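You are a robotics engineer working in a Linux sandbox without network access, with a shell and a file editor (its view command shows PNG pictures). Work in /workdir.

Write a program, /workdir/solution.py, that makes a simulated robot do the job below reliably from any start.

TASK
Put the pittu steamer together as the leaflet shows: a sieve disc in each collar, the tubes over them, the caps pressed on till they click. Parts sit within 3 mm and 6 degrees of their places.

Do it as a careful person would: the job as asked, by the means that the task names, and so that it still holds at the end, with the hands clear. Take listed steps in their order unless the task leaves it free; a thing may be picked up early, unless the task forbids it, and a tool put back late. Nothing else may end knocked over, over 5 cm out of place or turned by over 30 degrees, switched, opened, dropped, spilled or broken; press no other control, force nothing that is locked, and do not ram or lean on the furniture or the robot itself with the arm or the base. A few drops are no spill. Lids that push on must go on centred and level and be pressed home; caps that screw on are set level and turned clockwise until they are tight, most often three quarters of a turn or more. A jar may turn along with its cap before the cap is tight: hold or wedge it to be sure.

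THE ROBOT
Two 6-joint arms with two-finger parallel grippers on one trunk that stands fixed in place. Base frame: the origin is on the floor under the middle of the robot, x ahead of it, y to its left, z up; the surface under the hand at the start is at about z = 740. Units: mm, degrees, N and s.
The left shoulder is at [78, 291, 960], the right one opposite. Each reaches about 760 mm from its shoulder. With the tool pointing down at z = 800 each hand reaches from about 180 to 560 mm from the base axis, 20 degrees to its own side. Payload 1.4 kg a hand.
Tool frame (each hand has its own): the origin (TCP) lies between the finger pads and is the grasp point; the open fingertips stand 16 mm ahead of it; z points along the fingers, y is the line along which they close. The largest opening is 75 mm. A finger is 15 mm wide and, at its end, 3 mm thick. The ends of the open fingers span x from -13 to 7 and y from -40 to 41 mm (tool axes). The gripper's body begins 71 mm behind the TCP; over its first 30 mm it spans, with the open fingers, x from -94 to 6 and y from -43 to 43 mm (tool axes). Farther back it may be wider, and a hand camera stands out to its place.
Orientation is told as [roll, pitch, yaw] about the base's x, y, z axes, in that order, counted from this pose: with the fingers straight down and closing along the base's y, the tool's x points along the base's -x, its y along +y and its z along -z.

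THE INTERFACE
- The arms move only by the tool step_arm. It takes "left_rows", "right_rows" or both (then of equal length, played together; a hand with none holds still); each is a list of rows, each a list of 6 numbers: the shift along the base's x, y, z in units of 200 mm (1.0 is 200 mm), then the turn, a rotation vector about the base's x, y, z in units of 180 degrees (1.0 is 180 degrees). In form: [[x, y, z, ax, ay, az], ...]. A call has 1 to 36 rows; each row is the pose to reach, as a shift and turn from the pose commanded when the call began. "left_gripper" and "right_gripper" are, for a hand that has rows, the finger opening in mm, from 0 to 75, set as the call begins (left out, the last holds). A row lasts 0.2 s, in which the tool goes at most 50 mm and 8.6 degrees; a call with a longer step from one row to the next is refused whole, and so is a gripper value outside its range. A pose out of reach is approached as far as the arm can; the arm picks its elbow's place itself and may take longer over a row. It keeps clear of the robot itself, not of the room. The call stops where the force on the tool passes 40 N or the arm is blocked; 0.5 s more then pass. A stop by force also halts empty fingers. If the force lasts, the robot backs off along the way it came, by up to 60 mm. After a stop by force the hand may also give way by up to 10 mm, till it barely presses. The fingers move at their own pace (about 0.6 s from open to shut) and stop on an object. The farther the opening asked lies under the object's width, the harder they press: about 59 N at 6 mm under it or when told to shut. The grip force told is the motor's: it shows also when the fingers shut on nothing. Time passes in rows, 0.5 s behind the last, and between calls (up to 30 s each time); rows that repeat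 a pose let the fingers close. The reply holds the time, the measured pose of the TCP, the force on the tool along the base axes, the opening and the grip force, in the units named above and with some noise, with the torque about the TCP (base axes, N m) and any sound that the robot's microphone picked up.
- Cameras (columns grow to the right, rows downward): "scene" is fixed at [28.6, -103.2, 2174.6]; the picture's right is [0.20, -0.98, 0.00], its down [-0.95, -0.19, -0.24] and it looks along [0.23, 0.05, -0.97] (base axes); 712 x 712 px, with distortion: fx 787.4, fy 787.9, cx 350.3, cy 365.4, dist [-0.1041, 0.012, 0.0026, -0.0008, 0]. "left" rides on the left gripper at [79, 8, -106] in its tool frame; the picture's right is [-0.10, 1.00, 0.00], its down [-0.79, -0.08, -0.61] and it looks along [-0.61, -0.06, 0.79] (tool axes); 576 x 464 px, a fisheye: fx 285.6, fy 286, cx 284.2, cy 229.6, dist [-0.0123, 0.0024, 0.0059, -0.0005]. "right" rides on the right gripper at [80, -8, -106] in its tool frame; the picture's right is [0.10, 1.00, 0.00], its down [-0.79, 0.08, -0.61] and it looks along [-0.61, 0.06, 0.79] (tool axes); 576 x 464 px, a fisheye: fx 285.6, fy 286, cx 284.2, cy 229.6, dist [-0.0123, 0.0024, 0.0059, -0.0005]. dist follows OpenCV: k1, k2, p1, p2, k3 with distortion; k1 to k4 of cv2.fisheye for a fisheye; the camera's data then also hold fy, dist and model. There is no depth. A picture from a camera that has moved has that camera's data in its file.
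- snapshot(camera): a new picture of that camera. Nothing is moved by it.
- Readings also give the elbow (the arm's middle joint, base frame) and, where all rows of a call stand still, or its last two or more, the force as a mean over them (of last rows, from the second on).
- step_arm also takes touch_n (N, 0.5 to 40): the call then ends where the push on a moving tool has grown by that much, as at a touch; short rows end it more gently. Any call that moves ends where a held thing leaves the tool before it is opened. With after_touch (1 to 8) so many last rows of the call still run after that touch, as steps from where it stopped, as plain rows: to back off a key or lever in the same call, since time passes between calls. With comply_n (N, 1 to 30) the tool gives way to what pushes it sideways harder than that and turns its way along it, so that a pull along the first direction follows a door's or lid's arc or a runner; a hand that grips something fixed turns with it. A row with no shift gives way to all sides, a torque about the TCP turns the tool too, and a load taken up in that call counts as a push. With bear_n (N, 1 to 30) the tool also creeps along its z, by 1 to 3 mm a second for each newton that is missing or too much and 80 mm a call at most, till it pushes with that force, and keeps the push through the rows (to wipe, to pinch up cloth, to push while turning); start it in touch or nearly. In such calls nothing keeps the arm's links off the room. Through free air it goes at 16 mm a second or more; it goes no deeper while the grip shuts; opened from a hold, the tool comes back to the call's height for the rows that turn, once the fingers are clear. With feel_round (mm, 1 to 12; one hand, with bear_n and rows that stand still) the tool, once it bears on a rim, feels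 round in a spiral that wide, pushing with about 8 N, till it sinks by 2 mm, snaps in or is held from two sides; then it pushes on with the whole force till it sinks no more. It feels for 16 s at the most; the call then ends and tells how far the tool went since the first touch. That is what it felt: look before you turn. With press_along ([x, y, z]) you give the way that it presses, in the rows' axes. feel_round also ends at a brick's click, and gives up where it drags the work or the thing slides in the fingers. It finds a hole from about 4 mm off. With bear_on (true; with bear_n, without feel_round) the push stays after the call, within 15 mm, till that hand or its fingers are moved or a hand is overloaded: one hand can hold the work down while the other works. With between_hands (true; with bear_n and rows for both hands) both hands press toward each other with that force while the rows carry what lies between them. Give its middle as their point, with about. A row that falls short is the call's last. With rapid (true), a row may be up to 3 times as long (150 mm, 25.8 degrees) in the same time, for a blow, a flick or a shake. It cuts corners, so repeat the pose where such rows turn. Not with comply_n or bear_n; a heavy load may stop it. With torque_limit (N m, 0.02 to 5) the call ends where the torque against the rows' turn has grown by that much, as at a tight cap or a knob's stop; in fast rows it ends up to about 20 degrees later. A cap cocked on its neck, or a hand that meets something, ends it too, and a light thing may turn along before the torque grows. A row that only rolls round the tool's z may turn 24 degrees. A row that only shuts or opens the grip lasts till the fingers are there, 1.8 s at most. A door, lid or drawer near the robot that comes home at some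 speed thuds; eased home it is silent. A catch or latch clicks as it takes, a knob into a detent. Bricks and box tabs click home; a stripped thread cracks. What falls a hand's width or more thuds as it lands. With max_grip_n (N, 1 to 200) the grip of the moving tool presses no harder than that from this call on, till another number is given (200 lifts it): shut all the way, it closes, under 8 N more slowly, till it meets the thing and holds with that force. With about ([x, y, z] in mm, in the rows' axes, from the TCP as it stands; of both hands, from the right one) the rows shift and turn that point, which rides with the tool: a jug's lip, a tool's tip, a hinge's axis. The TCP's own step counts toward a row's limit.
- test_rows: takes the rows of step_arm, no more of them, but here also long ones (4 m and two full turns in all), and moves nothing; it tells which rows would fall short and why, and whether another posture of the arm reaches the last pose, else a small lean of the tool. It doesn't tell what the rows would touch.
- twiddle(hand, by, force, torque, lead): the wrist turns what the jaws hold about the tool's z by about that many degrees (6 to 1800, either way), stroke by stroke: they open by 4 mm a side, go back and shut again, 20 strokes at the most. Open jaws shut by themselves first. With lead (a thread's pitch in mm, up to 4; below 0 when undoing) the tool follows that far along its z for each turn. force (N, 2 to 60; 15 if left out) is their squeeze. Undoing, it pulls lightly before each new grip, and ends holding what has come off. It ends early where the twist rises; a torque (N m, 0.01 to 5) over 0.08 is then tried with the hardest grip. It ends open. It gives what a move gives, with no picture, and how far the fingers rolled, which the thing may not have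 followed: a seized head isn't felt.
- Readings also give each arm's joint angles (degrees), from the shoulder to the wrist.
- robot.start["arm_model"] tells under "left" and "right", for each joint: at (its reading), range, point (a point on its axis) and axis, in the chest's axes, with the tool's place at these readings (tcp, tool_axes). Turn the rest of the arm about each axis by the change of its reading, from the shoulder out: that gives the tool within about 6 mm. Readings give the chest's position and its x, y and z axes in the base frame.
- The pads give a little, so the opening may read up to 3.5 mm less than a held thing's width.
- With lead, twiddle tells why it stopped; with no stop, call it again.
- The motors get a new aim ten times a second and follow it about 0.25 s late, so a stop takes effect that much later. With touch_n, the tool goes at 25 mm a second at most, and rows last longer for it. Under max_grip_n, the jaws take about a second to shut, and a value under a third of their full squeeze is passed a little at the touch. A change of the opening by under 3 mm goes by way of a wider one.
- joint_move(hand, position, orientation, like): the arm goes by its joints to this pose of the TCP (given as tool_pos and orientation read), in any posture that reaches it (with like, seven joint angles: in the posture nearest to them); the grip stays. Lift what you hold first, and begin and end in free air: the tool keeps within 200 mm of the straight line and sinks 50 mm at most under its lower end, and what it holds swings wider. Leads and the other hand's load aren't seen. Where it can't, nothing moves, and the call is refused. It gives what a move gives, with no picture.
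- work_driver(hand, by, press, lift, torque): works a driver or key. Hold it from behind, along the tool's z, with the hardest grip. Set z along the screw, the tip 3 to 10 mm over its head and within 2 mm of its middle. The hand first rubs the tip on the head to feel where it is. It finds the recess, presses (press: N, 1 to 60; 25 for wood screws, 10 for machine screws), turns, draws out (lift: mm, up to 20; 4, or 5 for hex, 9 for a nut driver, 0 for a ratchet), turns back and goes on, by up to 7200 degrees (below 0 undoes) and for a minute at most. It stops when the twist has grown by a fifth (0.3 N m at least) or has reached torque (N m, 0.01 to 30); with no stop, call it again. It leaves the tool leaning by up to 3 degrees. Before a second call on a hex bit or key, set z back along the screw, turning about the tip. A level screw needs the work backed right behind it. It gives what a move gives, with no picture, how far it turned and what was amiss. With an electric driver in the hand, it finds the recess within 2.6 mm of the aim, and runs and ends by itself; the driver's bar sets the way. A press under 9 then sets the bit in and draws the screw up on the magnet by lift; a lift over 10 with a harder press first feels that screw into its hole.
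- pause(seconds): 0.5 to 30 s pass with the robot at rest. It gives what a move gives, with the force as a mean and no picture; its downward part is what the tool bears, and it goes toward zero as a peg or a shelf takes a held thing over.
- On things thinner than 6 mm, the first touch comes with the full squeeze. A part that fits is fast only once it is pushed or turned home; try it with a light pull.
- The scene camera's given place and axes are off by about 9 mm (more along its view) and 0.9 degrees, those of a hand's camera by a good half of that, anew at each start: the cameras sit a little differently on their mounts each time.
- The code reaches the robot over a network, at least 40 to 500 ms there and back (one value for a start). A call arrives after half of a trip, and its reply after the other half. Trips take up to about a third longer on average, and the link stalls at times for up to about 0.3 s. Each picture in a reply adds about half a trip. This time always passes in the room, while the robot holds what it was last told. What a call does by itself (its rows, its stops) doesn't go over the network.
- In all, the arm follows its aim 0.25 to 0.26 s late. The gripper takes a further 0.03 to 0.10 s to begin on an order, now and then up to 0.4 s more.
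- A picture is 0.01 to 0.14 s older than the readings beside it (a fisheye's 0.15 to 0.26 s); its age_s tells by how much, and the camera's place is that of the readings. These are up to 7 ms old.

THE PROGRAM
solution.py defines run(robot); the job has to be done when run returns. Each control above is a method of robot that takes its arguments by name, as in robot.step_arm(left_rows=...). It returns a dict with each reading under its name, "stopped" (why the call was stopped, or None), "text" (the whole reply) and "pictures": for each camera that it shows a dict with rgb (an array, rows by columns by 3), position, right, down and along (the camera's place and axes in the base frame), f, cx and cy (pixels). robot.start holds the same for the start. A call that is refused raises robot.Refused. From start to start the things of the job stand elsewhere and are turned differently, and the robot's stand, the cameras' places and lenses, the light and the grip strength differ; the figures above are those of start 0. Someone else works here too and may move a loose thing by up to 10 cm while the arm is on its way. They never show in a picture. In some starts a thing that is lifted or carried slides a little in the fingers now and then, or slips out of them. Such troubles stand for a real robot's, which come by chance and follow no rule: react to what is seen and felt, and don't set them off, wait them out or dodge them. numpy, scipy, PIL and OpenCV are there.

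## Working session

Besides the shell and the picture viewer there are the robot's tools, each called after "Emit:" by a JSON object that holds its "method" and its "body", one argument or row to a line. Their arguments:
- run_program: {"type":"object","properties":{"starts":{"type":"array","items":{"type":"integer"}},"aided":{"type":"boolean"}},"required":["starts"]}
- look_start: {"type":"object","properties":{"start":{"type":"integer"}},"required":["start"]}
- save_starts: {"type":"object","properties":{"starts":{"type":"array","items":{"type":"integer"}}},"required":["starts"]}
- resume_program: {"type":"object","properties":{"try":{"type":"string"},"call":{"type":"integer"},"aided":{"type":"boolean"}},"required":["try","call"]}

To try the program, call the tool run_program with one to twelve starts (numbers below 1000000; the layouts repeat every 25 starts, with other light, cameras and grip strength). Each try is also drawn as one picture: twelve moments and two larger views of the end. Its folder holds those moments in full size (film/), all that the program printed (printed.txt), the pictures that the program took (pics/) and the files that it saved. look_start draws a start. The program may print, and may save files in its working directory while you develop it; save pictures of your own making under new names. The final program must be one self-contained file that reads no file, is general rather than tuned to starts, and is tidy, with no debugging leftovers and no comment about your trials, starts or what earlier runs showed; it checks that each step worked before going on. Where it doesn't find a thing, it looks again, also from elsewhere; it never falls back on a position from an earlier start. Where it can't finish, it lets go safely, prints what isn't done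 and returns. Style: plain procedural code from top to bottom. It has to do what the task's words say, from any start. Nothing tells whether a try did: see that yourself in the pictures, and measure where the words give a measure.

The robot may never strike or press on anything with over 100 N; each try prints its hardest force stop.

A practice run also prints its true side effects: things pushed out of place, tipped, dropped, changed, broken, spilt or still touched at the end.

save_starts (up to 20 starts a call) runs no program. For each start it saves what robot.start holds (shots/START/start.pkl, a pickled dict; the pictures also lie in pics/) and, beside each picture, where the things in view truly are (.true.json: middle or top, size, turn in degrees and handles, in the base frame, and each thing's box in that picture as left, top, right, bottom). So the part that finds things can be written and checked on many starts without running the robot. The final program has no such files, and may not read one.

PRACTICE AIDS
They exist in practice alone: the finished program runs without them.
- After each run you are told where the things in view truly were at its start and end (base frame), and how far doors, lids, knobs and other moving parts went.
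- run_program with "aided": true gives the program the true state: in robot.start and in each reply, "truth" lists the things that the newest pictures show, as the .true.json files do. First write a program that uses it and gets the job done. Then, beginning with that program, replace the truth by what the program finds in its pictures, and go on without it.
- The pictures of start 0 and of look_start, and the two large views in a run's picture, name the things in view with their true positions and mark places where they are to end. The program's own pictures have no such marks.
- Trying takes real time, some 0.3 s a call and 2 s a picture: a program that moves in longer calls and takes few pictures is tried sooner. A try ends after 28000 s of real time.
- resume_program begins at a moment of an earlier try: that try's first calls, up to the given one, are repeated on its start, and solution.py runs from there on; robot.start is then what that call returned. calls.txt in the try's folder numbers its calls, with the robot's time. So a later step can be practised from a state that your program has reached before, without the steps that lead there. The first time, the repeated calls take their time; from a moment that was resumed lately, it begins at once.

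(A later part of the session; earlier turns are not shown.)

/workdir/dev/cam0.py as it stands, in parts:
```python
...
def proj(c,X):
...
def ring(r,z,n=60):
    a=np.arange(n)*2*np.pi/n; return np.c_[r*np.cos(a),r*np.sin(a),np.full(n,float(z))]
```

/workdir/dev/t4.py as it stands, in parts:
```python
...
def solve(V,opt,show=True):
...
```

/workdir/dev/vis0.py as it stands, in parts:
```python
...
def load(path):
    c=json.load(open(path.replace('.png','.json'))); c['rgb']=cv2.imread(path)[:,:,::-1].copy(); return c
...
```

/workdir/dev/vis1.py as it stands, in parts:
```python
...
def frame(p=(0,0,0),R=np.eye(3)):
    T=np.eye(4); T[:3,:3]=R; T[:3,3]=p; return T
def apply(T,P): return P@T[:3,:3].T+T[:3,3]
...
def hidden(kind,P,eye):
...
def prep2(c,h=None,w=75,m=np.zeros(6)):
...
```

```bash
cd /workdir/dev; cat > t8.py <<'E'
from t4 import *
a,b=pickle.load(open('geo.pkl','rb')); SH.update(a); PITCH[:]=b
PR={'disc':[(8.5,1.7),(18.5,1.7),(14,1.7),(2.5,21.5),(27,0)],'cap':[(4,31),(9.6,25),(20,12.3),(28.8,6),(36,0)],'tube':[(30,45),(30,75),(26.5,108),(26.5,15),(24.5,112),(38,0)],'lid':[(84,9),(12,9),(102,0)],'pot':[(40,2),(83,70),(95,40)]}
D={}
g=np.stack(np.meshgrid(np.arange(330,640,10),np.arange(-450,450,10)),-1).reshape(-1,2); g=np.c_[g,np.full(len(g),740)]
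def feats(c):
    f=cv2.GaussianBlur(c['rgb'].astype(np.float32),(0,0),.8)+4; return np.dstack([np.log(f.mean(2)),np.log(f[...,0]/f[...,2]),np.log(f[...,1]**2/f[...,0]/f[...,2])])
tone={}
for v in V:
    if v['s']==0: continue
    c=prep2(load(v['f']),v['h'],75,M[v['s'],v['h']]); c['T']=v['T']; F=feats(c); u=proj(c,apply(inv(c['T']),g))[None]; ok=lin(c['M'],u)[0]>.99
    t=np.median(lin(F,u)[0][ok],0); tone.setdefault((v['s'],v['h']),[]).append(t)
    for k,T in v['parts']:
        for r,z in PR[k]:
            P=ring(r,z,16); eye=c['T'][:3,3]; ok=~hidden(k,P,apply(inv(T),eye)); P=apply(T,P)
            for k2,T2 in v['parts']:
                if k2 in('pot','tube') and T2 is not T: ok&=~hidden(k2,apply(inv(T2),P),apply(inv(T2),eye))
            u=proj(c,apply(inv(c['T']),P))[None]; ok&=lin(c['M'],u)[0]>.99
            if ok.sum()>3: D.setdefault((k,r,z),[]).append(lin(F,u)[0][ok].mean(0)-t)
for k in tone: print(k,np.mean(tone[k],0),np.std(tone[k],0))
for k in D: A=np.array(D[k]); print(k,len(A),*[np.percentile(A[:,j],[3,25,50,75,97]) for j in range(3)])
E
python t8.py
```

```text
(3, 'left') [4.26 0.41 0.14] [0.04 0.07 0.01]
(3, 'right') [4.24 0.62 0.13] [0.07 0.02 0.  ]
(4, 'left') [4.21 0.38 0.11] [0.12 0.12 0.02]
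(4, 'right') [4.18 0.55 0.15] [0.06 0.02 0.  ]
(8, 'left') [4.06 0.62 0.11] [0.05 0.07 0.01]
(8, 'right') [4.21 0.62 0.16] [0.08 0.09 0.01]
(12, 'left') [4.14 0.5  0.15] [0.07 0.07 0.01]
(12, 'right') [4.03 0.52 0.15] [0.07 0.06 0.01]
(17, 'left') [4.26 0.3  0.24] [0.07 0.11 0.01]
(17, 'right') [4.19 0.49 0.21] [0.05 0.12 0.01]
(23, 'left') [4.12 0.45 0.16] [0.05 0.09 0.01]
(23, 'right') [4.12 0.6  0.16] [0.05 0.08 0.01]
('pot', 83, 70) 163 [0.06 0.18 0.25 0.33 0.47] [-0.5  -0.47 -0.42 -0.35 -0.14] [-0.07 -0.05 -0.04 -0.02 -0.01]
('pot', 95, 40) 158 [-0.53 -0.43 -0.37 -0.32 -0.17] [-0.23 -0.16 -0.1  -0.01  0.13] [-0.06 -0.04 -0.02 -0.    0.02]
('lid', 84, 9) 76 [0.18 0.39 0.48 0.54 0.63] [-0.44 -0.38 -0.32 -0.22 -0.03] [-0.02 -0.01 -0.01 -0.    0.03]
('lid', 12, 9) 71 [0.19 0.42 0.5  0.53 0.68] [-0.44 -0.38 -0.32 -0.25 -0.05] [-0.03 -0.02 -0.01 -0.    0.03]
('lid', 102, 0) 149 [-0.47 -0.26 -0.18 -0.1   0.06] [-0.1  -0.01  0.04  0.16  0.35] [-0.01  0.01  0.03  0.04  0.07]
('disc', 8.5, 1.7) 203 [-0.09  0.06  0.18  0.26  0.41] [-0.4  -0.36 -0.33 -0.27 -0.07] [-0.07 -0.04 -0.03 -0.01  0.01]
('disc', 18.5, 1.7) 248 [0.13 0.29 0.38 0.46 0.63] [-0.38 -0.34 -0.31 -0.26 -0.06] [-0.06 -0.04 -0.03 -0.02  0.  ]
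('disc', 14, 1.7) 213 [0.04 0.23 0.35 0.44 0.62] [-0.4  -0.36 -0.34 -0.28 -0.08] [-0.06 -0.04 -0.02 -0.01  0.01]
('disc', 2.5, 21.5) 260 [0.3  0.45 0.53 0.6  0.81] [-0.4  -0.35 -0.32 -0.27 -0.09] [-0.08 -0.06 -0.04 -0.03 -0.  ]
('disc', 27, 0) 291 [-0.23 -0.06  0.02  0.06  0.15] [-0.11 -0.04  0.    0.07  0.29] [-0.05  0.    0.02  0.03  0.05]
('pot', 40, 2) 134 [0.04 0.17 0.26 0.34 0.53] [-0.47 -0.43 -0.38 -0.31 -0.1 ] [-0.05 -0.02 -0.01 -0.01  0.01]
('tube', 30, 45) 367 [-0.76 -0.6  -0.45 -0.32 -0.14] [0.11 0.26 0.32 0.39 0.61] [-0.01  0.04  0.07  0.09  0.14]
('tube', 30, 75) 363 [-0.74 -0.54 -0.4  -0.26 -0.08] [0.12 0.24 0.29 0.35 0.57] [-0.01  0.04  0.06  0.08  0.14]
('tube', 26.5, 108) 358 [-0.47 -0.31 -0.18 -0.    0.28] [-0.26 -0.15 -0.08 -0.02  0.17] [-0.06 -0.03 -0.02 -0.    0.02]
('tube', 26.5, 15) 319 [-0.55 -0.43 -0.34 -0.27 -0.01] [-0.06  0.05  0.1   0.17  0.39] [-0.03  0.01  0.03  0.05  0.09]
('tube', 24.5, 112) 252 [-0.76 -0.6  -0.48 -0.29  0.02] [-0.31 -0.22 -0.14 -0.08  0.13] [-0.06 -0.03 -0.02 -0.    0.02]
('tube', 38, 0) 353 [-0.47 -0.34 -0.26 -0.15  0.39] [-0.25 -0.02  0.04  0.09  0.27] [-0.11 -0.05 -0.    0.02  0.04]
('cap', 4, 31) 315 [-0.95 -0.63 -0.4   0.41  0.96] [-0.51 -0.43 -0.38 -0.29 -0.09] [-0.15 -0.12 -0.06 -0.04  0.01]
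('cap', 9.6, 25) 314 [-0.81 -0.54 -0.36 -0.15  0.37] [-0.46 -0.38 -0.32 -0.23 -0.07] [-0.12 -0.07 -0.03 -0.    0.03]
('cap', 20, 12.3) 328 [-0.05  0.23  0.43  0.75  1.06] [-0.48 -0.38 -0.32 -0.26 -0.06] [-0.12 -0.06 -0.02  0.    0.03]
('cap', 28.8, 6) 296 [-0.58 -0.39 -0.31 -0.19  0.13] [-0.2  -0.02  0.06  0.12  0.25] [-0.07  0.    0.04  0.07  0.11]
('cap', 36, 0) 344 [-0.49 -0.22 -0.14  0.    0.34] [-0.2  -0.07 -0.02  0.03  0.14] [-0.1  -0.05 -0.01  0.01  0.05]
```

```bash
cd /workdir/src; cat > 1_geometry.py <<'E'
"""Puts the pittu steamer together: the lid on the pot, a disc in each collar, the tubes, then the caps.

Lengths are in mm and angles in degrees. A pose is a 4 x 4 matrix. A step is six numbers: a shift, and a turn
about the pose's own origin. One Kalman filter holds the errors of both arms, of the cameras and of all parts.
"""
import cv2
import numpy as np
from scipy import ndimage
from scipy.sparse.csgraph import dijkstra
from scipy.spatial.transform import Rotation

inv = np.linalg.inv
norm = np.linalg.norm

TABLE = 740.0
UP = np.array([0.0, 0.0, 1.0])
SIDE = {"left": 1, "right": -1}
DOWN = np.diag([-1.0, 1.0, -1.0, 1.0])


# ---------------------------------------------------------------- poses

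def shift(x, y, z):
    pose = np.eye(4)
    pose[:3, 3] = x, y, z
    return pose


def turn(axis, degrees):
    """A turn about x, y or z (0, 1, 2); for an array of angles, an array of turns."""
    angle = np.radians(degrees)
    pose = np.tile(np.eye(4), np.shape(angle) + (1, 1))
    i, j = (axis + 1) % 3, (axis + 2) % 3
    pose[..., i, i] = pose[..., j, j] = np.cos(angle)
    pose[..., j, i] = np.sin(angle)
    pose[..., i, j] = -np.sin(angle)
    return pose


def carry(pose, points):
    return np.asarray(points, float) @ np.swapaxes(pose[..., :3, :3], -1, -2) + (
        pose[..., None, :3, 3] if pose.ndim > 2 else pose[:3, 3])


def nudge(pose, step):
    moved = shift(*(pose[:3, 3] + step[:3]))
    moved[:3, :3] = Rotation.from_rotvec(step[3:], degrees=True).as_matrix() @ pose[:3, :3]
    return moved


def step_between(start, end):
    swing = Rotation.from_matrix(end[:3, :3] @ start[:3, :3].T).as_rotvec(degrees=True)
    return np.r_[end[:3, 3] - start[:3, 3], swing]


def lever(origin, point):
    """Turns a step about origin into the same step about point."""
    matrix = np.eye(6)
    matrix[:3, 3:] = np.radians(np.cross(np.eye(3), point - origin).T)
    return matrix


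def in_axes(pose):
    """Turns a step in the pose's axes into a step in the outer axes."""
    return np.kron(np.eye(2), pose[:3, :3])


def tilt_of(pose):
    return np.degrees(np.arccos(np.clip(pose[2, 2], -1, 1)))


def disc_grid(radius, spacing):
    line = np.arange(-radius, radius + 0.01, spacing)
    points = np.stack(np.meshgrid(line, line), -1).reshape(-1, 2)
    return points[norm(points, axis=1) <= radius]


# ---------------------------------------------------------------- the arms' geometry

UPPER_ARM = 264.0
FOREARM = np.hypot(245.0, 60.0)
FOREARM_BEND = np.degrees(np.arctan2(60.0, 245.0))
WRIST_TO_TOOL = np.array([44.0, 0.0, 166.3])
JOINT_LOW = np.array([-100.0, -80.0, 22.0, -84.0, 10.0, -110.0])
JOINT_HIGH = np.array([100.0, 112.0, 150.0, 84.0, 170.0, 110.0])
GRIPPER_WEIGHT = 7.0
GRIPPER_MIDDLE = np.array([-35.0, 0.0, -100.0])
FLEX = np.array([0.0, 0.0, 0.0, 0.8, 0.8, 0.0])
BACKLASH = np.array([0.18, 0.09, 0.03, 0.05, 0.15, 0.08])
JOINTS, BASE, STRAY, MOUNT = slice(0, 6), slice(6, 12), slice(12, 18), slice(18, 24)


def links(hand, base, joints):
    """The frames of the six joints and of the tool, for one posture or an array of them."""
    side, q = SIDE[hand], np.moveaxis(joints, -1, 0)
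    frames = [base @ turn(2, -side * q[0])]
    frames.append(frames[-1] @ shift(20, 0, 0) @ turn(1, q[1]))
    frames.append(frames[-1] @ shift(0, 0, UPPER_ARM) @ turn(1, q[2] - 90))
    frames.append(frames[-1] @ shift(245, 0, 60) @ turn(1, q[3] - 90))
    frames.append(frames[-1] @ shift(0, 0, -74) @ turn(0, side * (q[4] - 90)))
    frames.append(frames[-1] @ turn(2, side * q[5]))
    return frames + [frames[-1] @ DOWN @ shift(*WRIST_TO_TOOL)]


def solve_joints(hand, base, pose):
    """The joint angles for a tool pose, or None where it is out of reach."""
    side, local = SIDE[hand], inv(base) @ pose
    wrist = carry(local, -WRIST_TO_TOOL)
    bearing = np.degrees(np.arctan2(wrist[1], wrist[0]))
    axes = turn(2, -bearing) @ local @ DOWN
    pitch = np.arctan2(axes[0, 2], axes[2, 2])
    out, up = np.hypot(wrist[0], wrist[1]) - 20 + 74 * np.sin(pitch), wrist[2] + 74 * np.cos(pitch)
    span = np.hypot(out, up)
    if not 60 < span < UPPER_ARM + FOREARM:
        return None
    shoulder = np.arctan2(out, up) - np.arccos((span**2 + UPPER_ARM**2 - FOREARM**2) / (2 * span * UPPER_ARM))
    elbow = np.arccos((span**2 - UPPER_ARM**2 - FOREARM**2) / (2 * UPPER_ARM * FOREARM))
    shoulder, elbow = np.degrees(shoulder), np.degrees(elbow) + FOREARM_BEND
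    return np.array([-side * bearing, shoulder, elbow, np.degrees(pitch) + 180 - shoulder - elbow,
                     90 - side * np.degrees(np.arcsin(axes[1, 2])),
                     side * np.degrees(np.arctan2(axes[1, 0], axes[1, 1]))])


def jacobian(hand, frames, point):
    """The step about point that one degree of each joint makes."""
    side = SIDE[hand]
    axes = np.array([sign * frame[:3, axis] for frame, axis, sign
                     in zip(frames, (2, 1, 1, 1, 0, 2), (-side, 1, 1, 1, side, side))])
    origins = np.array([frame[:3, 3] for frame in frames[:6]])
    return np.r_[np.radians(np.cross(axes, point - origins).T), axes.T]


def torques(hand, frames, point, weight):
    """The joint torques (N m) of a weight (N) that hangs at point."""
    return -weight * np.degrees(jacobian(hand, frames, point)[2]) / 1000


def nominal_base(hand):
    return shift(60, 300 * SIDE[hand], 960)


def true_base(arm):
    return nudge(nominal_base(arm["hand"]), arm["error"][BASE])


def load_torques(arm, joints):
    if arm["held"] is None:
        return np.zeros(6)
    frames = links(arm["hand"], nominal_base(arm["hand"]), joints)
    shape = SHAPES[arm["held"]["kind"]]
    middle = carry(frames[-1] @ arm["held"]["pose"], UP * shape["height"] / 2)
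    return torques(arm["hand"], frames, middle, shape["weight"])


def joint_error(arm, joints):
    """How far the links stand from the motors' readings, backlash apart."""
    frames = links(arm["hand"], nominal_base(arm["hand"]), joints)
    own = torques(arm["hand"], frames, carry(frames[-1], GRIPPER_MIDDLE), GRIPPER_WEIGHT)
    return arm["error"][JOINTS] + FLEX * (own + load_torques(arm, joints))


def true_joints(arm):
    return arm["read"] + joint_error(arm, arm["read"]) + arm["play"]


def tool_pose(arm, joints=None):
    frames = links(arm["hand"], true_base(arm), true_joints(arm) if joints is None else joints)
    return nudge(frames[-1], arm["error"][STRAY])


def joints_for(arm, pose):
    """The true joint angles that put the tool at pose, or None where they are out of range."""
    joints = solve_joints(arm["hand"], true_base(arm), nudge(pose, -arm["error"][STRAY]))
    if joints is None:
        return None
    motors = joints - arm["error"][JOINTS]
    return joints if (motors > JOINT_LOW).all() and (motors < JOINT_HIGH).all() else None


def aim(point, yaw, lean):
    """The tool pose at point with level jaws, its fingers leaning from straight down toward yaw."""
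    return shift(*point) @ turn(2, yaw) @ turn(1, -lean) @ DOWN


def bearing_of(hand, point):
    return np.degrees(np.arctan2(point[1] - 300 * SIDE[hand], point[0] - 60))


FINGER_CORNERS = np.array([(7.1, 2.8, 14.5), (7.0, 7.2, -10.6), (7.1, 20.2, -42.0), (7.0, 25.0, -72.0),
                           (7.7, 0.0, 16.5), (-6.7, 0.0, 16.4), (-43.5, 0.5, -34.5), (-94.0, 0.0, -65.0),
                           (-6.7, 2.8, 16.0), (7.0, 0.0, -72.0), (-94.0, 12.0, -72.0)])
FINGER_EDGES = ((0, 1, 8), (1, 2, 16), (4, 5, 3), (5, 6, 16))


def along(start, end, count, radius):
    return np.c_[np.linspace(start, end, count), np.full(count, float(radius))]


def gripper_balls(opening, mount):
    """Balls (x, y, z, radius) in the tool's frame that cover the fingers, the gripper's body and its camera."""
    corners = FINGER_CORNERS + (0, opening / 2, 0)
    finger = np.vstack([along(corners[a], corners[b], count, 1) for a, b, count
                        in ((0, 1, 3), (1, 2, 3), (2, 3, 2), (4, 9, 6), (5, 6, 5), (6, 7, 4), (8, 10, 6))])
    body = [along((x, -30, -86), (x, 30, -86), 4, 16) for x in (-80, -56, -32, -8)]
    return np.vstack([finger, finger * (1, -1, 1, 1), *body, along((-44, 0, -115), (-44, 0, -166), 3, 36),
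                      along((-15, 0, -140), mount[:3, 3], 6, 8), [(*mount[:3, 3], 16)]])


def body_balls(arm, joints, opening):
    """The balls of the whole arm in the base frame, for an array of postures."""
    frames = links(arm["hand"], true_base(arm), joints)
    groups = ((frames[1], along((0, 0, 60), (0, 0, UPPER_ARM), 5, 45)),
              (frames[2], along((40, 0, 60), (245, 0, 60), 6, 42)),
              (frames[3], along((0, 0, -35), (0, 0, -74), 2, 42)),
              (frames[6], gripper_balls(opening, arm["mount"])))
    return (np.concatenate([carry(frame, balls[:, :3]) for frame, balls in groups], axis=1),
            np.concatenate([balls[:, 3] for _, balls in groups]))


# ---------------------------------------------------------------- the parts' shapes
# Each part stands on z = 0 of its own frame and is round about z.
# rings: (radius, z, look, points, half arc; below 0 for the far side). sides: (radius, z from, z to, look, points).
# wall: the (radius, z) line that blocks the view. tints: (radius, z, -1 for grey or +1 for redder than the wood).
# solids: (radius, z from, z to).

EDGE, DARK, RIDGE = 0, 1, 2
COLLARS = [carry(turn(2, 120.0 * i), (52.0, 0, 0)) for i in range(3)]
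SHAPES = {
    "pot": dict(rings=[(84.4, 81.6, RIDGE, 40, 180), (86.3, 82.0, EDGE, 48, 180)], sides=[(95.0, 36, 44, EDGE, 2)],
                wall=[(70, 0), (88, 20), (93, 40), (84, 74), (84, 80)], tints=[(82, 72, -1), (40, 2, -1)],
                solids=[(96, 0, 60), (88, 60, 82)], radius=96, height=82, weight=5.0),
    "lid": dict(rings=[(92.1, 9.0, EDGE, 56, 180)], sides=[], wall=[(0, 8), (90, 8)],
                tints=[(84, 9, -1), (12, 9, -1)], solids=[(92, 0, 10), (77, 10, 26)],
                radius=92, height=26, weight=3.0),
    "collar": dict(rings=[(23.0, 24.9, RIDGE, 18, 180), (5.4, 10.1, DARK, 8, 180), (15.5, 20.5, EDGE, 10, 180)],
                   sides=[(24.2, 14, 22, EDGE, 2)], wall=[(23, 10), (23, 24), (21, 20), (16.2, 20), (16.2, 10)],
                   tints=[]),
    "disc": dict(rings=[(20.8, 1.7, EDGE, 32, 180), (5.6, 21.0, EDGE, 8, 180)], sides=[(5.6, 10, 19, EDGE, 2)],
                 wall=[(19.5, 0), (19.5, 1.2), (4.6, 1.2), (4.6, 19.5), (0, 19.5)], tints=[(16, 1.7, -1)],
                 solids=[(21, 0, 2), (6, 2, 22)], radius=21, height=22, weight=0.2),
    "tube": dict(rings=[(27.4, 2.5, RIDGE, 32, 180), (25.3, 125.0, EDGE, 32, 180), (29.7, 30.1, EDGE, 8, 80)],
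                 sides=[(30.1, 34, 86, EDGE, 7), (26.4, 96, 122, EDGE, 4), (26.2, 8, 22, EDGE, 2)],
                 wall=[(25, 0), (25, 30), (29, 30), (29, 90), (25, 90), (25, 124)],
                 tints=[(30, 45, 1), (30, 75, 1)], solids=[(30, 0, 92), (27, 92, 125)],
                 radius=30, height=125, weight=1.5),
    "cap": dict(rings=[(28.8, 12.2, EDGE, 36, 180), (9.8, 27.9, DARK, 8, -70), (8.3, 15.6, DARK, 4, 70)],
                sides=[(9.6, 22, 28, DARK, 3), (28.7, 2, 10, EDGE, 2)],
                wall=[(27.5, 0), (27.5, 11.5), (5.5, 11.5), (5.5, 21), (8.5, 21), (8.5, 27), (0, 27)],
                tints=[(20, 12.3, -1)], solids=[(29.5, 0, 13), (10, 13, 31)], radius=30, height=31, weight=0.5),
}


def pieces(kind):
    own = [(SHAPES[kind], np.zeros(3))]
    return own + [(SHAPES["collar"], centre) for centre in COLLARS] if kind == "lid" else own


def part_pose(part):
    """The pose in the base frame; a held part's own pose is kept in the tool's frame."""
    return part["pose"] if part["arm"] is None else tool_pose(part["arm"]) @ part["pose"]


def hides(kind, points, eye):
    """Which points the part hides from eye, all in the part's frame."""
    way = eye - points
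    length = norm(way, axis=1)[:, None]
    way = way / length
    hidden = np.zeros(len(points), bool)
    for shape, centre in pieces(kind):
        wall, start = np.array(shape["wall"], float), points - centre
        (r0, z0), (r1, z1) = wall[:-1].T, wall[1:].T
        rise = np.where(z1 == z0, 0.01, z1 - z0)
        at, slope = r0 + (r1 - r0) / rise * (start[:, 2:] - z0), (r1 - r0) / rise * way[:, 2:]
        a = (way[:, :2] ** 2).sum(1)[:, None] - slope**2 + 1e-12
        b = (start[:, :2] * way[:, :2]).sum(1)[:, None] - at * slope
        square = b * b - a * ((start[:, :2] ** 2).sum(1)[:, None] - at**2)
        for sign in (1, -1):
            reach = (sign * np.sqrt(np.maximum(square, 0)) - b) / a
            share = (start[:, 2:] + reach * way[:, 2:] - z0) / rise
            hidden |= ((square > 0) & (reach > 2.0) & (reach < length) & (share >= 0) & (share <= 1)).any(1)
    return hidden


def circle(angles):
    return np.c_[np.cos(angles), np.sin(angles), np.zeros(len(angles))]


def outline(kind, eye):
    """The marks of a part that show from eye: rows of point, outward normal, look and tint, in its frame."""
    rows = []
    for shape, centre in pieces(kind):
        near = eye - centre
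        bearing, span = np.arctan2(near[1], near[0]), np.hypot(near[0], near[1])
        for radius, z, look, count, arc in shape["rings"]:
            out = circle(bearing + np.pi * (arc < 0) + np.radians(arc) * ((2 * np.arange(count) + 1) / count - 1))
            points = out * radius + UP * z
            normals = np.cross(np.cross(UP, out), near - points) * (1 if near[2] > z else -1)
            rows.append(np.c_[points + centre, normals / norm(normals, axis=1)[:, None], [(look, 0)] * count])
        for radius, low, high, look, count in shape["sides"]:
            if span > 1.2 * radius:
                out = circle(bearing + np.repeat([1, -1], count) * np.arccos(radius / span))
                heights = np.tile(np.linspace(low, high, count), 2)[:, None]
                rows.append(np.c_[out * radius + UP * heights + centre, out, [(look, 0)] * (2 * count)])
        for radius, z, tint in shape["tints"]:
            out = circle(bearing + np.arange(12) * np.pi / 6)
            rows.append(np.c_[out * radius + UP * z + centre, out, [(EDGE, tint)] * 12])
    rows = np.vstack(rows)
    return rows[~hides(kind, rows[:, :3], eye)]


def finger_outline(opening, eye):
    """The marks of the two fingers, in the tool's frame."""
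    rows = []
    for side in (1, -1):
        corners = (FINGER_CORNERS + (0, opening / 2, 0)) * (1, side, 1)
        for a, b, count in FINGER_EDGES:
            points = np.linspace(corners[a], corners[b], count + 2)[1:-1]
            normals = np.cross(corners[b] - corners[a], eye - points)
            rows.append(np.c_[points, normals / norm(normals, axis=1)[:, None], [(EDGE, 0)] * count])
    return np.vstack(rows)
E
cat > 2_vision.py <<'E'


# ---------------------------------------------------------------- pictures

def project(lens, points):
    """Pixels of points given in the camera's frame."""
    x, y, z, k = points[..., 0], points[..., 1], points[..., 2], lens["dist"]
    if lens["model"] == "fisheye":
        out = np.hypot(x, y) + 1e-6
        angle = np.arctan2(out, z)
        bent = np.minimum(angle * angle, 2.0)
        scale = angle * (1 + bent * (k[0] + bent * (k[1] + bent * (k[2] + bent * k[3])))) / out
        u, v = x * scale, y * scale
    else:
        a, b = x / z, y / z
        bent = np.minimum(a * a + b * b, 1.5)
        scale = 1 + bent * (k[0] + bent * (k[1] + bent * k[4]))
        u = a * scale + 2 * k[2] * a * b + k[3] * (bent + 2 * a * a)
        v = b * scale + k[2] * (bent + 2 * b * b) + 2 * k[3] * a * b
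    return np.stack([lens["f"] * u + lens["cx"], lens["fy"] * v + lens["cy"]], -1)


def pixels(shot, points):
    return project(shot["lens"], carry(inv(shot["pose"]), points))


def sample(image, where, method=cv2.INTER_LINEAR):
    """The image's values at an array of pixels; zero outside it."""
    flat = where.reshape(-1, 2).astype(np.float32)
    padded = np.vstack([flat, np.zeros((-len(flat) % 256, 2), np.float32)]).reshape(-1, 256, 2)
    if not len(flat):
        return np.zeros(where.shape[:-1] + image.shape[2:])
    values = cv2.remap(image, padded, None, method).reshape((-1,) + image.shape[2:])
    return values[:len(flat)].reshape(where.shape[:-1] + image.shape[2:])


def read_camera(picture):
    pose = shift(*picture["position"])
    pose[:3, :3] = Rotation.from_matrix(np.array([picture[key] for key in ("right", "down", "along")]).T).as_matrix()
    return pose


def camera_pose(job, camera):
    if camera == "scene":
        return nudge(job["scene"]["pose"], job["scene"]["error"])
    arm = job["arms"][camera]
    return tool_pose(arm) @ nudge(arm["mount"], arm["error"][MOUNT])


def open_view(job, shot):
    """1 where the picture shows the room, 0 where the robot itself or the lens's rim is in the way."""
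    lens, mask = shot["lens"], np.ones(shot["colour"].shape[:2], np.uint8)
    for hand, arm in job["arms"].items():
        if hand == shot["camera"]:
            to_camera = inv(nudge(arm["mount"], arm["error"][MOUNT]))
            mask &= cv2.circle(np.zeros_like(mask), (int(lens["cx"]), int(lens["cy"])), 300, 1, -1)
            body = [(x, y, z) for x in (-94, 7) for y in (-43, 43) for z in (-70, -101)]
            body += [(-10, y, -150) for y in (-35, 35)]
            fingers = [(FINGER_CORNERS + (0, arm["opening"] / 2, 0)) * (1, side, 1) for side in (1, -1)]
            for corners in fingers + [body]:
                spots = project(lens, carry(to_camera, corners))
                cv2.fillConvexPoly(mask, cv2.convexHull(spots.astype(np.int32)), 0)
        else:
            centres, radii = body_balls(arm, true_joints(arm)[None], arm["opening"])
            sizes = (radii + 8) * lens["f"] / norm(centres[0] - shot["pose"][:3, 3], axis=1)
            for (u, v), size in zip(pixels(shot, centres[0]), sizes):
                cv2.circle(mask, (int(u), int(v)), int(size), 0, -1)
    return cv2.erode(mask, np.ones((7, 7), np.uint8), borderValue=0).astype(np.float32)


def prepare(job, camera, picture):
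    """A picture with what the fits need: colour, edge directions, and redness beside the table's wood."""
    red, green, blue = np.moveaxis(picture["rgb"].astype(np.float32), -1, 0)
    light = (red + green + blue) / 3
    colour = cv2.GaussianBlur(np.dstack([light, 1.2 * (red - blue), 0.6 * (red - 2 * green + blue)]), (0, 0), 0.6)
    redness = np.log(cv2.GaussianBlur(red + 4, (0, 0), 0.9) / cv2.GaussianBlur(blue + 4, (0, 0), 0.9))
    lens = {key: picture[key] for key in ("f", "fy", "cx", "cy", "model")}
    lens["dist"] = [float(k) for k in picture["dist"]]
    shot = dict(camera=camera, lens=lens, colour=colour, pose=camera_pose(job, camera))
    shot["mask"] = open_view(job, shot)
    if camera not in job["wood"]:
        spots = pixels(shot, np.c_[disc_grid(300, 12) * (0.6, 1.5) + (480, 0), np.full(len(disc_grid(300, 12)), TABLE)])
        spots = spots[sample(shot["mask"], spots) > 0.99]
        reds = sample(redness, spots)
        wooden = reds > np.percentile(reds, 80) - 0.15
        job["wood"][camera] = np.median(sample(light, spots)[wooden]), np.median(reds[wooden])
    shot["colour"] /= job["wood"][camera][0]
    across, down = cv2.Sobel(colour, -1, 1, 0) / 8, cv2.Sobel(colour, -1, 0, 1) / 8
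    xx, yy, xy = (across * across).sum(2), (down * down).sum(2), (across * down).sum(2)
    tensor = cv2.GaussianBlur(np.dstack([xx - yy, 2 * xy, xx + yy]), (0, 0), 0.9)
    tint = np.clip((redness - job["wood"][camera][1]) / 0.25, -1, 1)
    shot["cues"] = np.dstack([tensor[..., :2] / (tensor[..., 2:] + 0.03**2), tint]) * shot["mask"][..., None]
    return shot


def marks_of(shot, kind, pose, blockers=()):
    """A part's marks in the base frame, without those that the picture cannot show, and the share that is left."""
    eye = shot["pose"][:3, 3]
    marks = outline(kind, carry(inv(pose), eye))
    marks[:, :3], marks[:, 3:6] = carry(pose, marks[:, :3]), marks[:, 3:6] @ pose[:3, :3].T
    free = sample(shot["mask"], pixels(shot, marks[:, :3])) > 0.99
    for other, other_pose in blockers:
        if free.any():
            back = inv(other_pose)
            free[free] = ~hides(other, carry(back, marks[free, :3]), carry(back, eye))
    return marks[free], free.mean() if len(free) else 0.0


def match(shot, marks, points, cues):
    """How well the edges and the tints agree with the picture, for each trial place of the marks' points."""
    normals = pixels(shot, marks[:, :3] + marks[:, 3:6]) - pixels(shot, marks[:, :3])
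    double = 2 * np.arctan2(normals[:, 1], normals[:, 0])
    values, edge = sample(cues, pixels(shot, points.astype(np.float32))), marks[:, 7] == 0
    edges = (values[:, edge, 0] * np.cos(double[edge]) + values[:, edge, 1] * np.sin(double[edge])).sum(1)
    tints = (values[:, ~edge, 2] * marks[~edge, 7]).sum(1) + 0.5
    return edges / max(edge.sum(), 12) * np.clip(0.45 + 0.7 * tints / ((~edge).sum() + 1), 0.1, 1)


def find_edges(shot, marks, window):
    """Pixels from each mark to its edge, pixels per mm there, and how distinct the edge is."""
    spots = pixels(shot, marks[:, :3])
    normals = pixels(shot, marks[:, :3] + marks[:, 3:6] * 0.1) - spots
    scale = norm(normals, axis=1)
    normals /= scale[:, None]
    offsets = np.arange(-window - 1.5, window + 1.51, 0.5)
    lines = spots[:, None] + normals[:, None] * offsets[:, None]
    beside = normals[:, None, ::-1] * (1, -1)
    profile = sum(sample(shot["colour"], lines + beside * k, cv2.INTER_CUBIC) for k in (-1, 0, 1)) / 3
    slope, light = profile[:, 4:-2] - profile[:, 2:-4], profile[..., 0]
    inner, outer = light[:, 3:-3] - light[:, :-6], light[:, 3:-3] - light[:, 6:]
    ridge = np.minimum(inner, outer) / 2 + (inner + outer) / 4
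    response = np.choose(marks[:, 6:7].astype(int), [norm(slope, axis=2), slope[..., 0], ridge])
    before, here, after, offsets = response[:, :-2], response[:, 1:-1], response[:, 2:], offsets[4:-4]
    peaks = np.where((here >= before) & (here >= after), np.maximum(here, 0), 0)
    best = np.arange(len(marks)), (np.sqrt(peaks) * (1 - 0.6 * (offsets / window) ** 2)).argmax(1)
    bend = np.minimum(before[best] - 2 * here[best] + after[best], -1e-6)
    found = offsets[best[1]] + 0.5 * np.clip(0.5 * (before[best] - after[best]) / bend, -0.5, 0.5)
    return found, scale * 10, peaks[best] ** 2 / (peaks[best] ** 2 + 0.06**2)


def shift_per_step(marks, origin):
    """How far each mark moves along its normal for a step about origin."""
    return np.c_[marks[:, 3:6], np.radians(np.cross(marks[:, :3] - origin, marks[:, 3:6]))]


def fit_pose(shot, marks_at, pose, spread, random):
    """Fits an outline to the picture, near pose as far as the covariance spread allows.

    Returns the step from pose, the information that the picture gives on it, and the quality of the fit.
    """
    step, values, vectors = np.zeros(6), *np.linalg.eigh(spread)
    root = vectors * np.sqrt(np.maximum(values, 0))
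    marks = marks_at(pose)
    if len(marks) < 14:
        return step, np.zeros((6, 6)), 0.0
    per_mm = shot["lens"]["f"] / norm(marks[:, :3].mean(0) - shot["pose"][:3, 3])
    doubt = per_mm * norm(shift_per_step(marks, pose[:3, 3]) @ root, axis=1).max()
    width = 1.6
    while doubt * width > 1.5 and len(marks) >= 14:
        reach = doubt * width
        steps = step + np.vstack([np.zeros(6), random.normal(size=(int(min(150 + 4 * reach**2, 3000)), 6)) @ root.T * width])
        few, here = marks[::1 + len(marks) // 70], nudge(pose, step)[:3, 3]
        swings = Rotation.from_rotvec(steps[:, 3:] - step[3:], degrees=True).as_matrix()
        points = (few[:, :3] - here) @ swings.transpose(0, 2, 1) + (pose[:3, 3] + steps[:, :3])[:, None]
        cues = cv2.GaussianBlur(shot["cues"], (0, 0), min(reach / 10, 2.5)) if reach > 8 else shot["cues"]
        step = steps[match(shot, few, points, cues).argmax()]
        marks = marks_at(nudge(pose, step))
        width *= 0.3
    for window in (5, 4, 3, 2, 2) if doubt > 2 else (3, 2, 2):
        moved = nudge(pose, step)
        marks = marks_at(moved)
        edges = marks[marks[:, 7] == 0]
        if len(edges) < 12:
            return step, np.zeros((6, 6)), 0.0
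        found, scale, distinct = find_edges(shot, edges, window)
        noise = window / 3
        weights = distinct / (1 + (found / noise) ** 2) / noise**2
        rows = shift_per_step(edges, moved[:3, 3]) * scale[:, None]
        info = rows.T @ (rows * weights[:, None])
        step = spread @ np.linalg.solve(np.eye(6) + info @ spread, rows.T @ (weights * found) + info @ step)
    marks = marks_at(nudge(pose, step))
    return step, info, match(shot, marks, marks[None, :, :3], shot["cues"])[0]


# ---------------------------------------------------------------- the filter

ARM_SPREAD = np.r_[0.7, 0.4, 0.4, 2.3, 1.8, 2.0, 3, 2.5, 2, 0.2, 0.3, 0.1, [0.5] * 3, [0.1] * 3, 4.5, 3.5, 6, [0.3] * 3]
ARM_MEAN = np.r_[0, 0.1, 0.4, 0.3, 0, 0, 1, 0, -2, 0, -0.9, 0, [0] * 6, 0, 0, 2, 0, 0, 0]
GOOD_FIT = 0.3


def states(owner):
    return slice(owner["slot"], owner["slot"] + owner["size"])


def forget(job, part, spread):
    """Cuts a part's ties to the other estimates and gives it this spread."""
    job["spread"][states(part), :] = job["spread"][:, states(part)] = 0
    job["spread"][states(part), states(part)] = np.diag(np.square(spread))


def arm_effect(job, arm, point):
    """The step about point by which the tool is off, for each state of the filter."""
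    base = true_base(arm)
    frames = links(arm["hand"], base, true_joints(arm))
    effect = np.zeros((6, len(job["spread"])))
    effect[:, arm["slot"]:arm["slot"] + 18] = np.c_[jacobian(arm["hand"], frames, point),
                                                    lever(base[:3, 3], point), lever(frames[-1][:3, 3], point)]
    return effect


def camera_effect(job, camera, point):
    swing = lever(camera_pose(job, camera)[:3, 3], point)
    if camera == "scene":
        effect = np.zeros((6, len(job["spread"])))
        effect[:, states(job["scene"])] = swing
        return effect
    arm = job["arms"][camera]
    effect = arm_effect(job, arm, point)
    effect[:, arm["slot"] + 18:arm["slot"] + 24] = swing @ in_axes(tool_pose(arm))
    return effect


def part_effect(job, part):
    if part["arm"] is None:
        effect = np.zeros((6, len(job["spread"])))
        effect[:, states(part)] = np.eye(6)
        return effect
    effect = arm_effect(job, part["arm"], part_pose(part)[:3, 3])
    effect[:, states(part)] = in_axes(tool_pose(part["arm"]))
    return effect


def measurement_noise(shot, origin, step, info):
    """The covariance of a fit, with room for the errors that its marks share."""
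    sight = origin - shot["pose"][:3, 3]
    noise = 3 * inv(info + np.eye(6) * 1e-5) + np.diag([0.2, 0.2, 0.2, 0.12, 0.12, 0.12]) ** 2
    noise[:3, :3] += np.outer(sight, sight) * 0.004**2
    noise[:3, :3] += np.eye(3) * ((0.15 * norm(sight) / shot["lens"]["f"]) ** 2 + (0.03 * norm(step[:3])) ** 2)
    return noise


def correct(job, effect, step, noise):
    """The Kalman update for a measured step, of which effect tells how it follows from the states."""
    gain = job["spread"] @ effect.T @ inv(effect @ job["spread"] @ effect.T + noise)
    change = gain @ step
    job["spread"] -= gain @ effect @ job["spread"]
    job["spread"] = (job["spread"] + job["spread"].T) / 2
    for owner in (*job["arms"].values(), job["scene"]):
        owner["error"] = owner["error"] + change[states(owner)]
    for part in job["parts"]:
        if part["pose"] is not None:
            part["pose"] = nudge(part["pose"], change[states(part)])


def unbiased(step, info, spread):
    """Takes the pull of the prior back out of a fitted step."""
    return step + inv(info + np.eye(6) * 1e-5) @ np.linalg.solve(spread + np.eye(6) * 1e-9, step)


def fit_mount(job, shot):
    """Finds how a hand's camera sits on its mount from the fingers that it shows."""
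    arm = job["arms"][shot["camera"]]
    tool = tool_pose(arm)
    eye = carry(inv(tool), shot["pose"][:3, 3])

    def marks_at(pose):
        marks = finger_outline(arm["opening"], eye)
        return np.c_[carry(pose, marks[:, :3]), marks[:, 3:6] @ pose[:3, :3].T, marks[:, 6:]]

    effect = arm_effect(job, arm, tool[:3, 3]) - camera_effect(job, arm["hand"], tool[:3, 3])
    spread = effect @ job["spread"] @ effect.T
    step, info, quality = fit_pose(shot, marks_at, tool, spread, job["random"])
    if quality > GOOD_FIT:
        correct(job, effect, unbiased(step, info, spread), 2 * inv(info + np.eye(6) * 1e-5) + np.eye(6) * 0.1**2)
    return quality > GOOD_FIT


def blockers_of(job, part):
    return [(other["kind"], part_pose(other)) for other in job["parts"] if other is not part and other["pose"] is not None]


def track(job, shot, part, slack=(0, 0, 0, 0, 0, 0)):
    """Fits a part near its estimate, or as far from it as slack allows, and learns from that.

    Returns True where it is found, False where it is not there, None where the picture cannot tell.
    """
    shot["pose"] = camera_pose(job, shot["camera"])
    pose = part_pose(part)
    origin, size = pose[:3, 3], SHAPES[part["kind"]]["radius"]
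    blockers = [(kind, other) for kind, other in blockers_of(job, part)
                if may_hide(shot["pose"][:3, 3], pose, part["kind"], other, kind)]
    marks, share = marks_of(shot, part["kind"], pose, blockers)
    if share < 0.25 or len(marks) < 18 or size * shot["lens"]["f"] / norm(origin - shot["pose"][:3, 3]) < 7:
        return None
    effect = part_effect(job, part) - camera_effect(job, shot["camera"], origin)
    expected = effect @ job["spread"] @ effect.T + np.eye(6) * 1e-4
    own = effect[:, states(part)]
    spread = expected + own @ np.diag(np.square(slack)) @ own.T
    step, info, quality = fit_pose(shot, lambda at: marks_of(shot, part["kind"], at, blockers)[0], pose,
                                   spread + np.diag([0.4, 0.4, 0.4, 0.1, 0.1, 0.1]) ** 2, job["random"])
    part["quality"] = quality
    if quality < GOOD_FIT:
        return False if share > 0.6 else None
    noise = measurement_noise(shot, origin, step, info)
    step = unbiased(step, info, spread + np.diag([0.4, 0.4, 0.4, 0.1, 0.1, 0.1]) ** 2)
    surprise = step @ np.linalg.solve(expected + noise, step)
    part["surprise"] = surprise
    if surprise > 25:
        job["spread"][states(part), states(part)] += np.diag(np.square(slack))
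        surprise = step @ np.linalg.solve(spread + noise, step)
    correct(job, effect, step, noise * max(1.0, surprise / 12))
    return True


def may_hide(eye, pose, kind, other_pose, other_kind):
    """Whether the other part is near enough to the line of sight to hide some of this one."""
    (middle, reach), (other, other_reach) = [
        (carry(at, UP * SHAPES[name]["height"] / 2), np.hypot(SHAPES[name]["radius"], SHAPES[name]["height"] / 2))
        for at, name in ((pose, kind), (other_pose, other_kind))]
    share = np.clip((other - eye) @ (middle - eye) / norm(middle - eye) ** 2, 0, 1)
    return norm(eye + share * (middle - eye) - other) < reach + other_reach


# ---------------------------------------------------------------- finding things on the table

CELL = 4.0
TILE = 16
AREA_CORNER = np.array([190.0, -670.0])
AREA_CELLS = (11 * TILE, 20 * TILE)


def cell_places():
    return np.moveaxis(np.indices(AREA_CELLS), 0, -1) * CELL + AREA_CORNER


def score_map(shot, kind, blockers):
    """For each cell of the table, how well the part would match there and how much the picture counts."""
    places, scores, counts = cell_places(), np.zeros(AREA_CELLS), np.zeros(AREA_CELLS)
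    eye = shot["pose"][:3, 3]
    for i in range(0, AREA_CELLS[0], TILE):
        for j in range(0, AREA_CELLS[1], TILE):
            tile = np.s_[i:i + TILE, j:j + TILE]
            feet = np.c_[places[tile].reshape(-1, 2), np.full(TILE * TILE, TABLE)]
            middle = feet.mean(0)
            size = SHAPES[kind]["radius"] * shot["lens"]["f"] / norm(middle - eye)
            if size < 7 or not sample(shot["mask"], pixels(shot, feet[::5] + UP * SHAPES[kind]["height"] / 2)).any():
                continue
            marks = outline(kind, eye - middle)
            if kind == "lid":
                marks = marks[(norm(marks[:, :2], axis=1) > 80) | (marks[:, 7] != 0)]
            marks = marks[::1 + len(marks) // 60]
            points = feet[:, None] + marks[:, :3]
            few = points[:, ::6].reshape(-1, 3)
            free = sample(shot["mask"], pixels(shot, few)) > 0.99
            for other, pose in blockers:
                if may_hide(eye, shift(*middle), "pot", pose, other):
                    free &= ~hides(other, carry(inv(pose), few), carry(inv(pose), eye))
            share = free.reshape(len(feet), -1).mean(1)
            marks[:, :3] += middle
            scores[tile] = (match(shot, marks, points, shot["cues"]) / np.maximum(share, 0.6)).reshape(TILE, TILE)
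            counts[tile] = (np.clip(2 * share - 0.6, 0, 1) * min(size / 14, 1)).reshape(TILE, TILE)
    return scores, counts


def best_cells(scores, count, apart):
    """The count highest peaks of a map, as (place, score)."""
    places, scores, peaks = cell_places(), scores.copy(), []
    for _ in range(count):
        cell = np.unravel_index(scores.argmax(), scores.shape)
        peaks.append((places[cell], scores[cell]))
        scores[norm(places - places[cell], axis=2) < apart] = -1
    return peaks


def standing(shots, kind, place):
    """The pose of a part that stands at place, the lid turned as it matches best, and its score."""
    best = None, -1.0
    for yaw in range(0, 120, 6) if kind == "lid" else (0,):
        pose, total, weight = shift(*place, TABLE) @ turn(2, float(yaw)), 0.0, 0.01
        for shot in shots:
            marks, share = marks_of(shot, kind, pose)
            if len(marks) >= 14:
                trials = marks[:, :3] + np.c_[disc_grid(4, 2), np.zeros(13)][:, None]
                total, weight = total + share * match(shot, marks, trials, shot["cues"]).max(), weight + share
        if total / weight > best[1]:
            best = pose, total / weight
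    return best
E
cat > 3_job.py <<'E'


# ---------------------------------------------------------------- the state of the job

def read_pose(reply, hand):
    pose = shift(*reply[hand + "_tool_pos"])
    pose[:3, :3] = Rotation.from_euler("xyz", reply[hand + "_orientation"], degrees=True).as_matrix()
    return pose @ DOWN


def note(job, reply):
    """Takes over the readings of a reply."""
    for hand, arm in job["arms"].items():
        read = solve_joints(hand, nominal_base(hand), read_pose(reply, hand))
        listed = np.delete(reply[hand + "_joint angles"], 2)
        read = listed if read is None or abs(read - listed).max() > 0.5 else read
        moved = np.where(abs(read - arm["read"]) > 0.06, read - arm["read"], 0)
        arm["play"] = np.clip(arm["play"] - moved, -BACKLASH, BACKLASH)
        arm["read"], arm["opening"] = read, float(reply[hand + "_gripper_width"])
        arm["force"] = np.array(reply[hand + "_ft_force"], float)
        kept = np.exp(-(norm(moved) + 0.3) / 25)
        stray = np.arange(arm["slot"], arm["slot"] + 24)[STRAY]
        weight = 0 if arm["held"] is None else SHAPES[arm["held"]["kind"]]["weight"]
        arm["error"][STRAY] *= kept
        job["spread"][stray, :] *= kept
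        job["spread"][:, stray] *= kept
        job["spread"][stray, stray] += (1 - kept**2) * (ARM_SPREAD[STRAY] * (1.3 + weight / 2)) ** 2
    return reply


def begin(robot):
    """The job's state at the start: nothing found yet, nothing calibrated."""
    start = robot.start
    kinds = ["pot", "lid"] + ["disc"] * 3 + ["tube"] * 3 + ["cap"] * 3
    job = dict(robot=robot, random=np.random.default_rng(1), wood={}, arms={},
               scene=dict(slot=48, size=6, error=np.zeros(6), pose=read_camera(start["pictures"]["scene"])),
               parts=[dict(kind=kind, slot=54 + 6 * i, size=6, pose=None, arm=None, seat=None)
                      for i, kind in enumerate(kinds)],
               spread=np.diag(np.r_[ARM_SPREAD, ARM_SPREAD, 8, 8, 12, 0.8, 0.8, 0.8, np.zeros(6 * len(kinds))] ** 2))
    for i, hand in enumerate(SIDE):
        read = np.delete(start[hand + "_joint angles"], 2)
        job["arms"][hand] = dict(hand=hand, slot=24 * i, size=24, error=ARM_MEAN.copy(), read=read, held=None,
                                 play=np.zeros(6), mount=inv(read_pose(start, hand)) @ read_camera(start["pictures"][hand]))
        wrist_pitch, base_x = 24 * i + 3, 24 * i + 6
        tie = np.eye(len(job["spread"]))
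        tie[base_x, wrist_pitch] = 4.2
        job["spread"] = tie @ job["spread"] @ tie.T
    note(job, start)
    return job
E
cd ../dev; cat > u1.py <<'E'
import pickle,types,time,sys,json,glob
exec(''.join(open(f'../src/{f}.py').read() for f in ('1_geometry','2_vision','3_job')))
np.set_printoptions(precision=2,suppress=True,linewidth=200)
import fing
M=pickle.load(open('mounts.pkl','rb')); E=[];Q=[]
for s in range(40):
    job=begin(types.SimpleNamespace(start=pickle.load(open(f'../shots/{s}/start.pkl','rb'))))
    for h,arm in job['arms'].items():
        t=time.time()
        for k in range(2):
            shot=prepare(job,h,job['robot'].start['pictures'][h]); 
            ok=fit_mount(job,shot)
        m=nudge(arm['mount'],arm['error'][MOUNT]); E.append(m[:3,3]-fing.MOUNT[h][0]-M[s,h][:3]); Q.append(ok)
        if not ok or norm(E[-1])>2: print(s,h,ok,E[-1],M[s,h][:3])
print(np.mean(E,0),np.std(E,0),time.time()-t,np.sqrt(np.diag(job['spread']))[18:24])
E
python u1.py 2>&1 | tail -30
```

```text
25 right False [-2.25 -1.1  -2.01] [2.39 1.91 4.46]
26 left False [-0.12 -0.4   0.05] [-6.48  2.14  4.16]
26 right False [1.67 0.35 2.37] [-2.67 -0.63 -0.37]
27 left False [-9.42 -4.72 13.97] [  5.39  -2.73 -12.4 ]
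27 right False [-0.02  0.44  0.06] [-8.42 -0.43  6.89]
28 left False [ 3.91  5.66 -2.82] [-3.87 -5.54  4.87]
28 right False [-0.24  0.3   0.03] [-6.1   0.32  9.25]
29 left False [ 1.13 -1.06 -2.33] [-0.92  0.75  4.1 ]
29 right False [ 0.58 -4.2   0.65] [0.38 4.74 1.41]
30 left False [-1.54 -0.23 -9.15] [ 1.61  0.44 11.09]
30 right False [-2.03  1.53  7.16] [ 1.23 -1.38 -5.1 ]
31 left False [0.34 0.38 0.4 ] [-0.24 -0.19  1.75]
31 right False [ 1.97  1.38 -6.17] [-3.06 -1.59  8.33]
32 left False [-5.12 -5.72  4.91] [ 4.8   6.14 -2.82]
32 right False [-4.92 -0.85  4.47] [ 4.79  0.01 -2.21]
33 left False [-7.55 -1.17  6.94] [ 7.52  0.67 -4.79]
33 right False [-0.16  0.26  0.04] [-6.57  0.92  0.97]
34 left False [-4.01 -6.13  7.59] [ 3.86  5.84 -5.86]
34 right False [-0.45  4.94  3.32] [ 1.05 -5.67 -1.72]
35 left False [ 2.56  1.17 -7.84] [-2.23 -0.83  9.53]
35 right False [1.18 1.92 3.67] [-0.96 -0.62 -1.85]
36 left False [ 6.99  1.81 -6.15] [-7.22 -2.04  7.92]
36 right False [-0.22 -0.15  0.05] [-1.48 -7.37  4.52]
37 left False [-2.53  2.09  8.42] [ 2.28 -2.11 -6.68]
37 right False [ 3.1  -2.38  2.79] [-3.41  1.1  -1.28]
38 left False [ 0.43  0.74 -7.42] [-0.58 -0.59  9.49]
38 right False [-0.37  6.49 -2.67] [-0.3  -6.75  5.  ]
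39 left False [ 3.03  1.84 -3.11] [-2.86 -2.18  4.96]
39 right False [-5.2   5.17  3.66] [ 6.14 -5.11 -1.85]
[-0.64  0.47  0.18] [4.05 2.93 5.96] 0.1525285243988037 [4.5 3.5 6.  0.3 0.3 0.3]
```

```bash
cd /workdir/dev; python - <<'E'
s=open('../src/2_vision.py').read()
s=s.replace("def prepare(job, camera, picture):","def prepare(job, camera, picture, fingers_too=False):")
s=s.replace("""    shot["cues"] = np.dstack([tensor[..., :2] / (tensor[..., 2:] + 0.03**2), tint]) * shot["mask"][..., None]
""","""    shot["cues"] = np.dstack([tensor[..., :2] / (tensor[..., 2:] + 0.03**2), tint])
    if not fingers_too:
        shot["cues"] *= shot["mask"][..., None]
""")
open('../src/2_vision.py','w').write(s)
E
sed -i "s/\['pictures'\]\[h\]); /['pictures'][h],True); /" u1.py; python u1.py 2>&1 | tail -30
```

```text
5 right True [-8.04  4.76 14.21] [-2.2  -1.6  -4.04]
11 right True [-0.54  0.13  3.52] [-8.17  0.04 13.39]
16 left True [-5.47  6.82 -2.74] [4.96 1.54 2.56]
17 right True [3.12 0.21 3.35] [ 4.7   2.62 -4.58]
19 right True [-9.49  4.67 15.64] [  4.25   3.51 -13.16]
21 left True [ 1.66 -3.    3.62] [ 0.93 -2.62 -0.43]
27 left True [-9.61 -4.74 13.85] [  5.39  -2.73 -12.4 ]
30 right True [-9.06 -3.16 12.35] [ 1.23 -1.38 -5.1 ]
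35 right True [-8.42 -3.11 13.06] [-0.96 -0.62 -1.85]
[-0.62  0.07  1.06] [2.27 1.36 3.39] 0.14009618759155273 [0.3  0.66 0.34 0.16 0.18 0.23]
```

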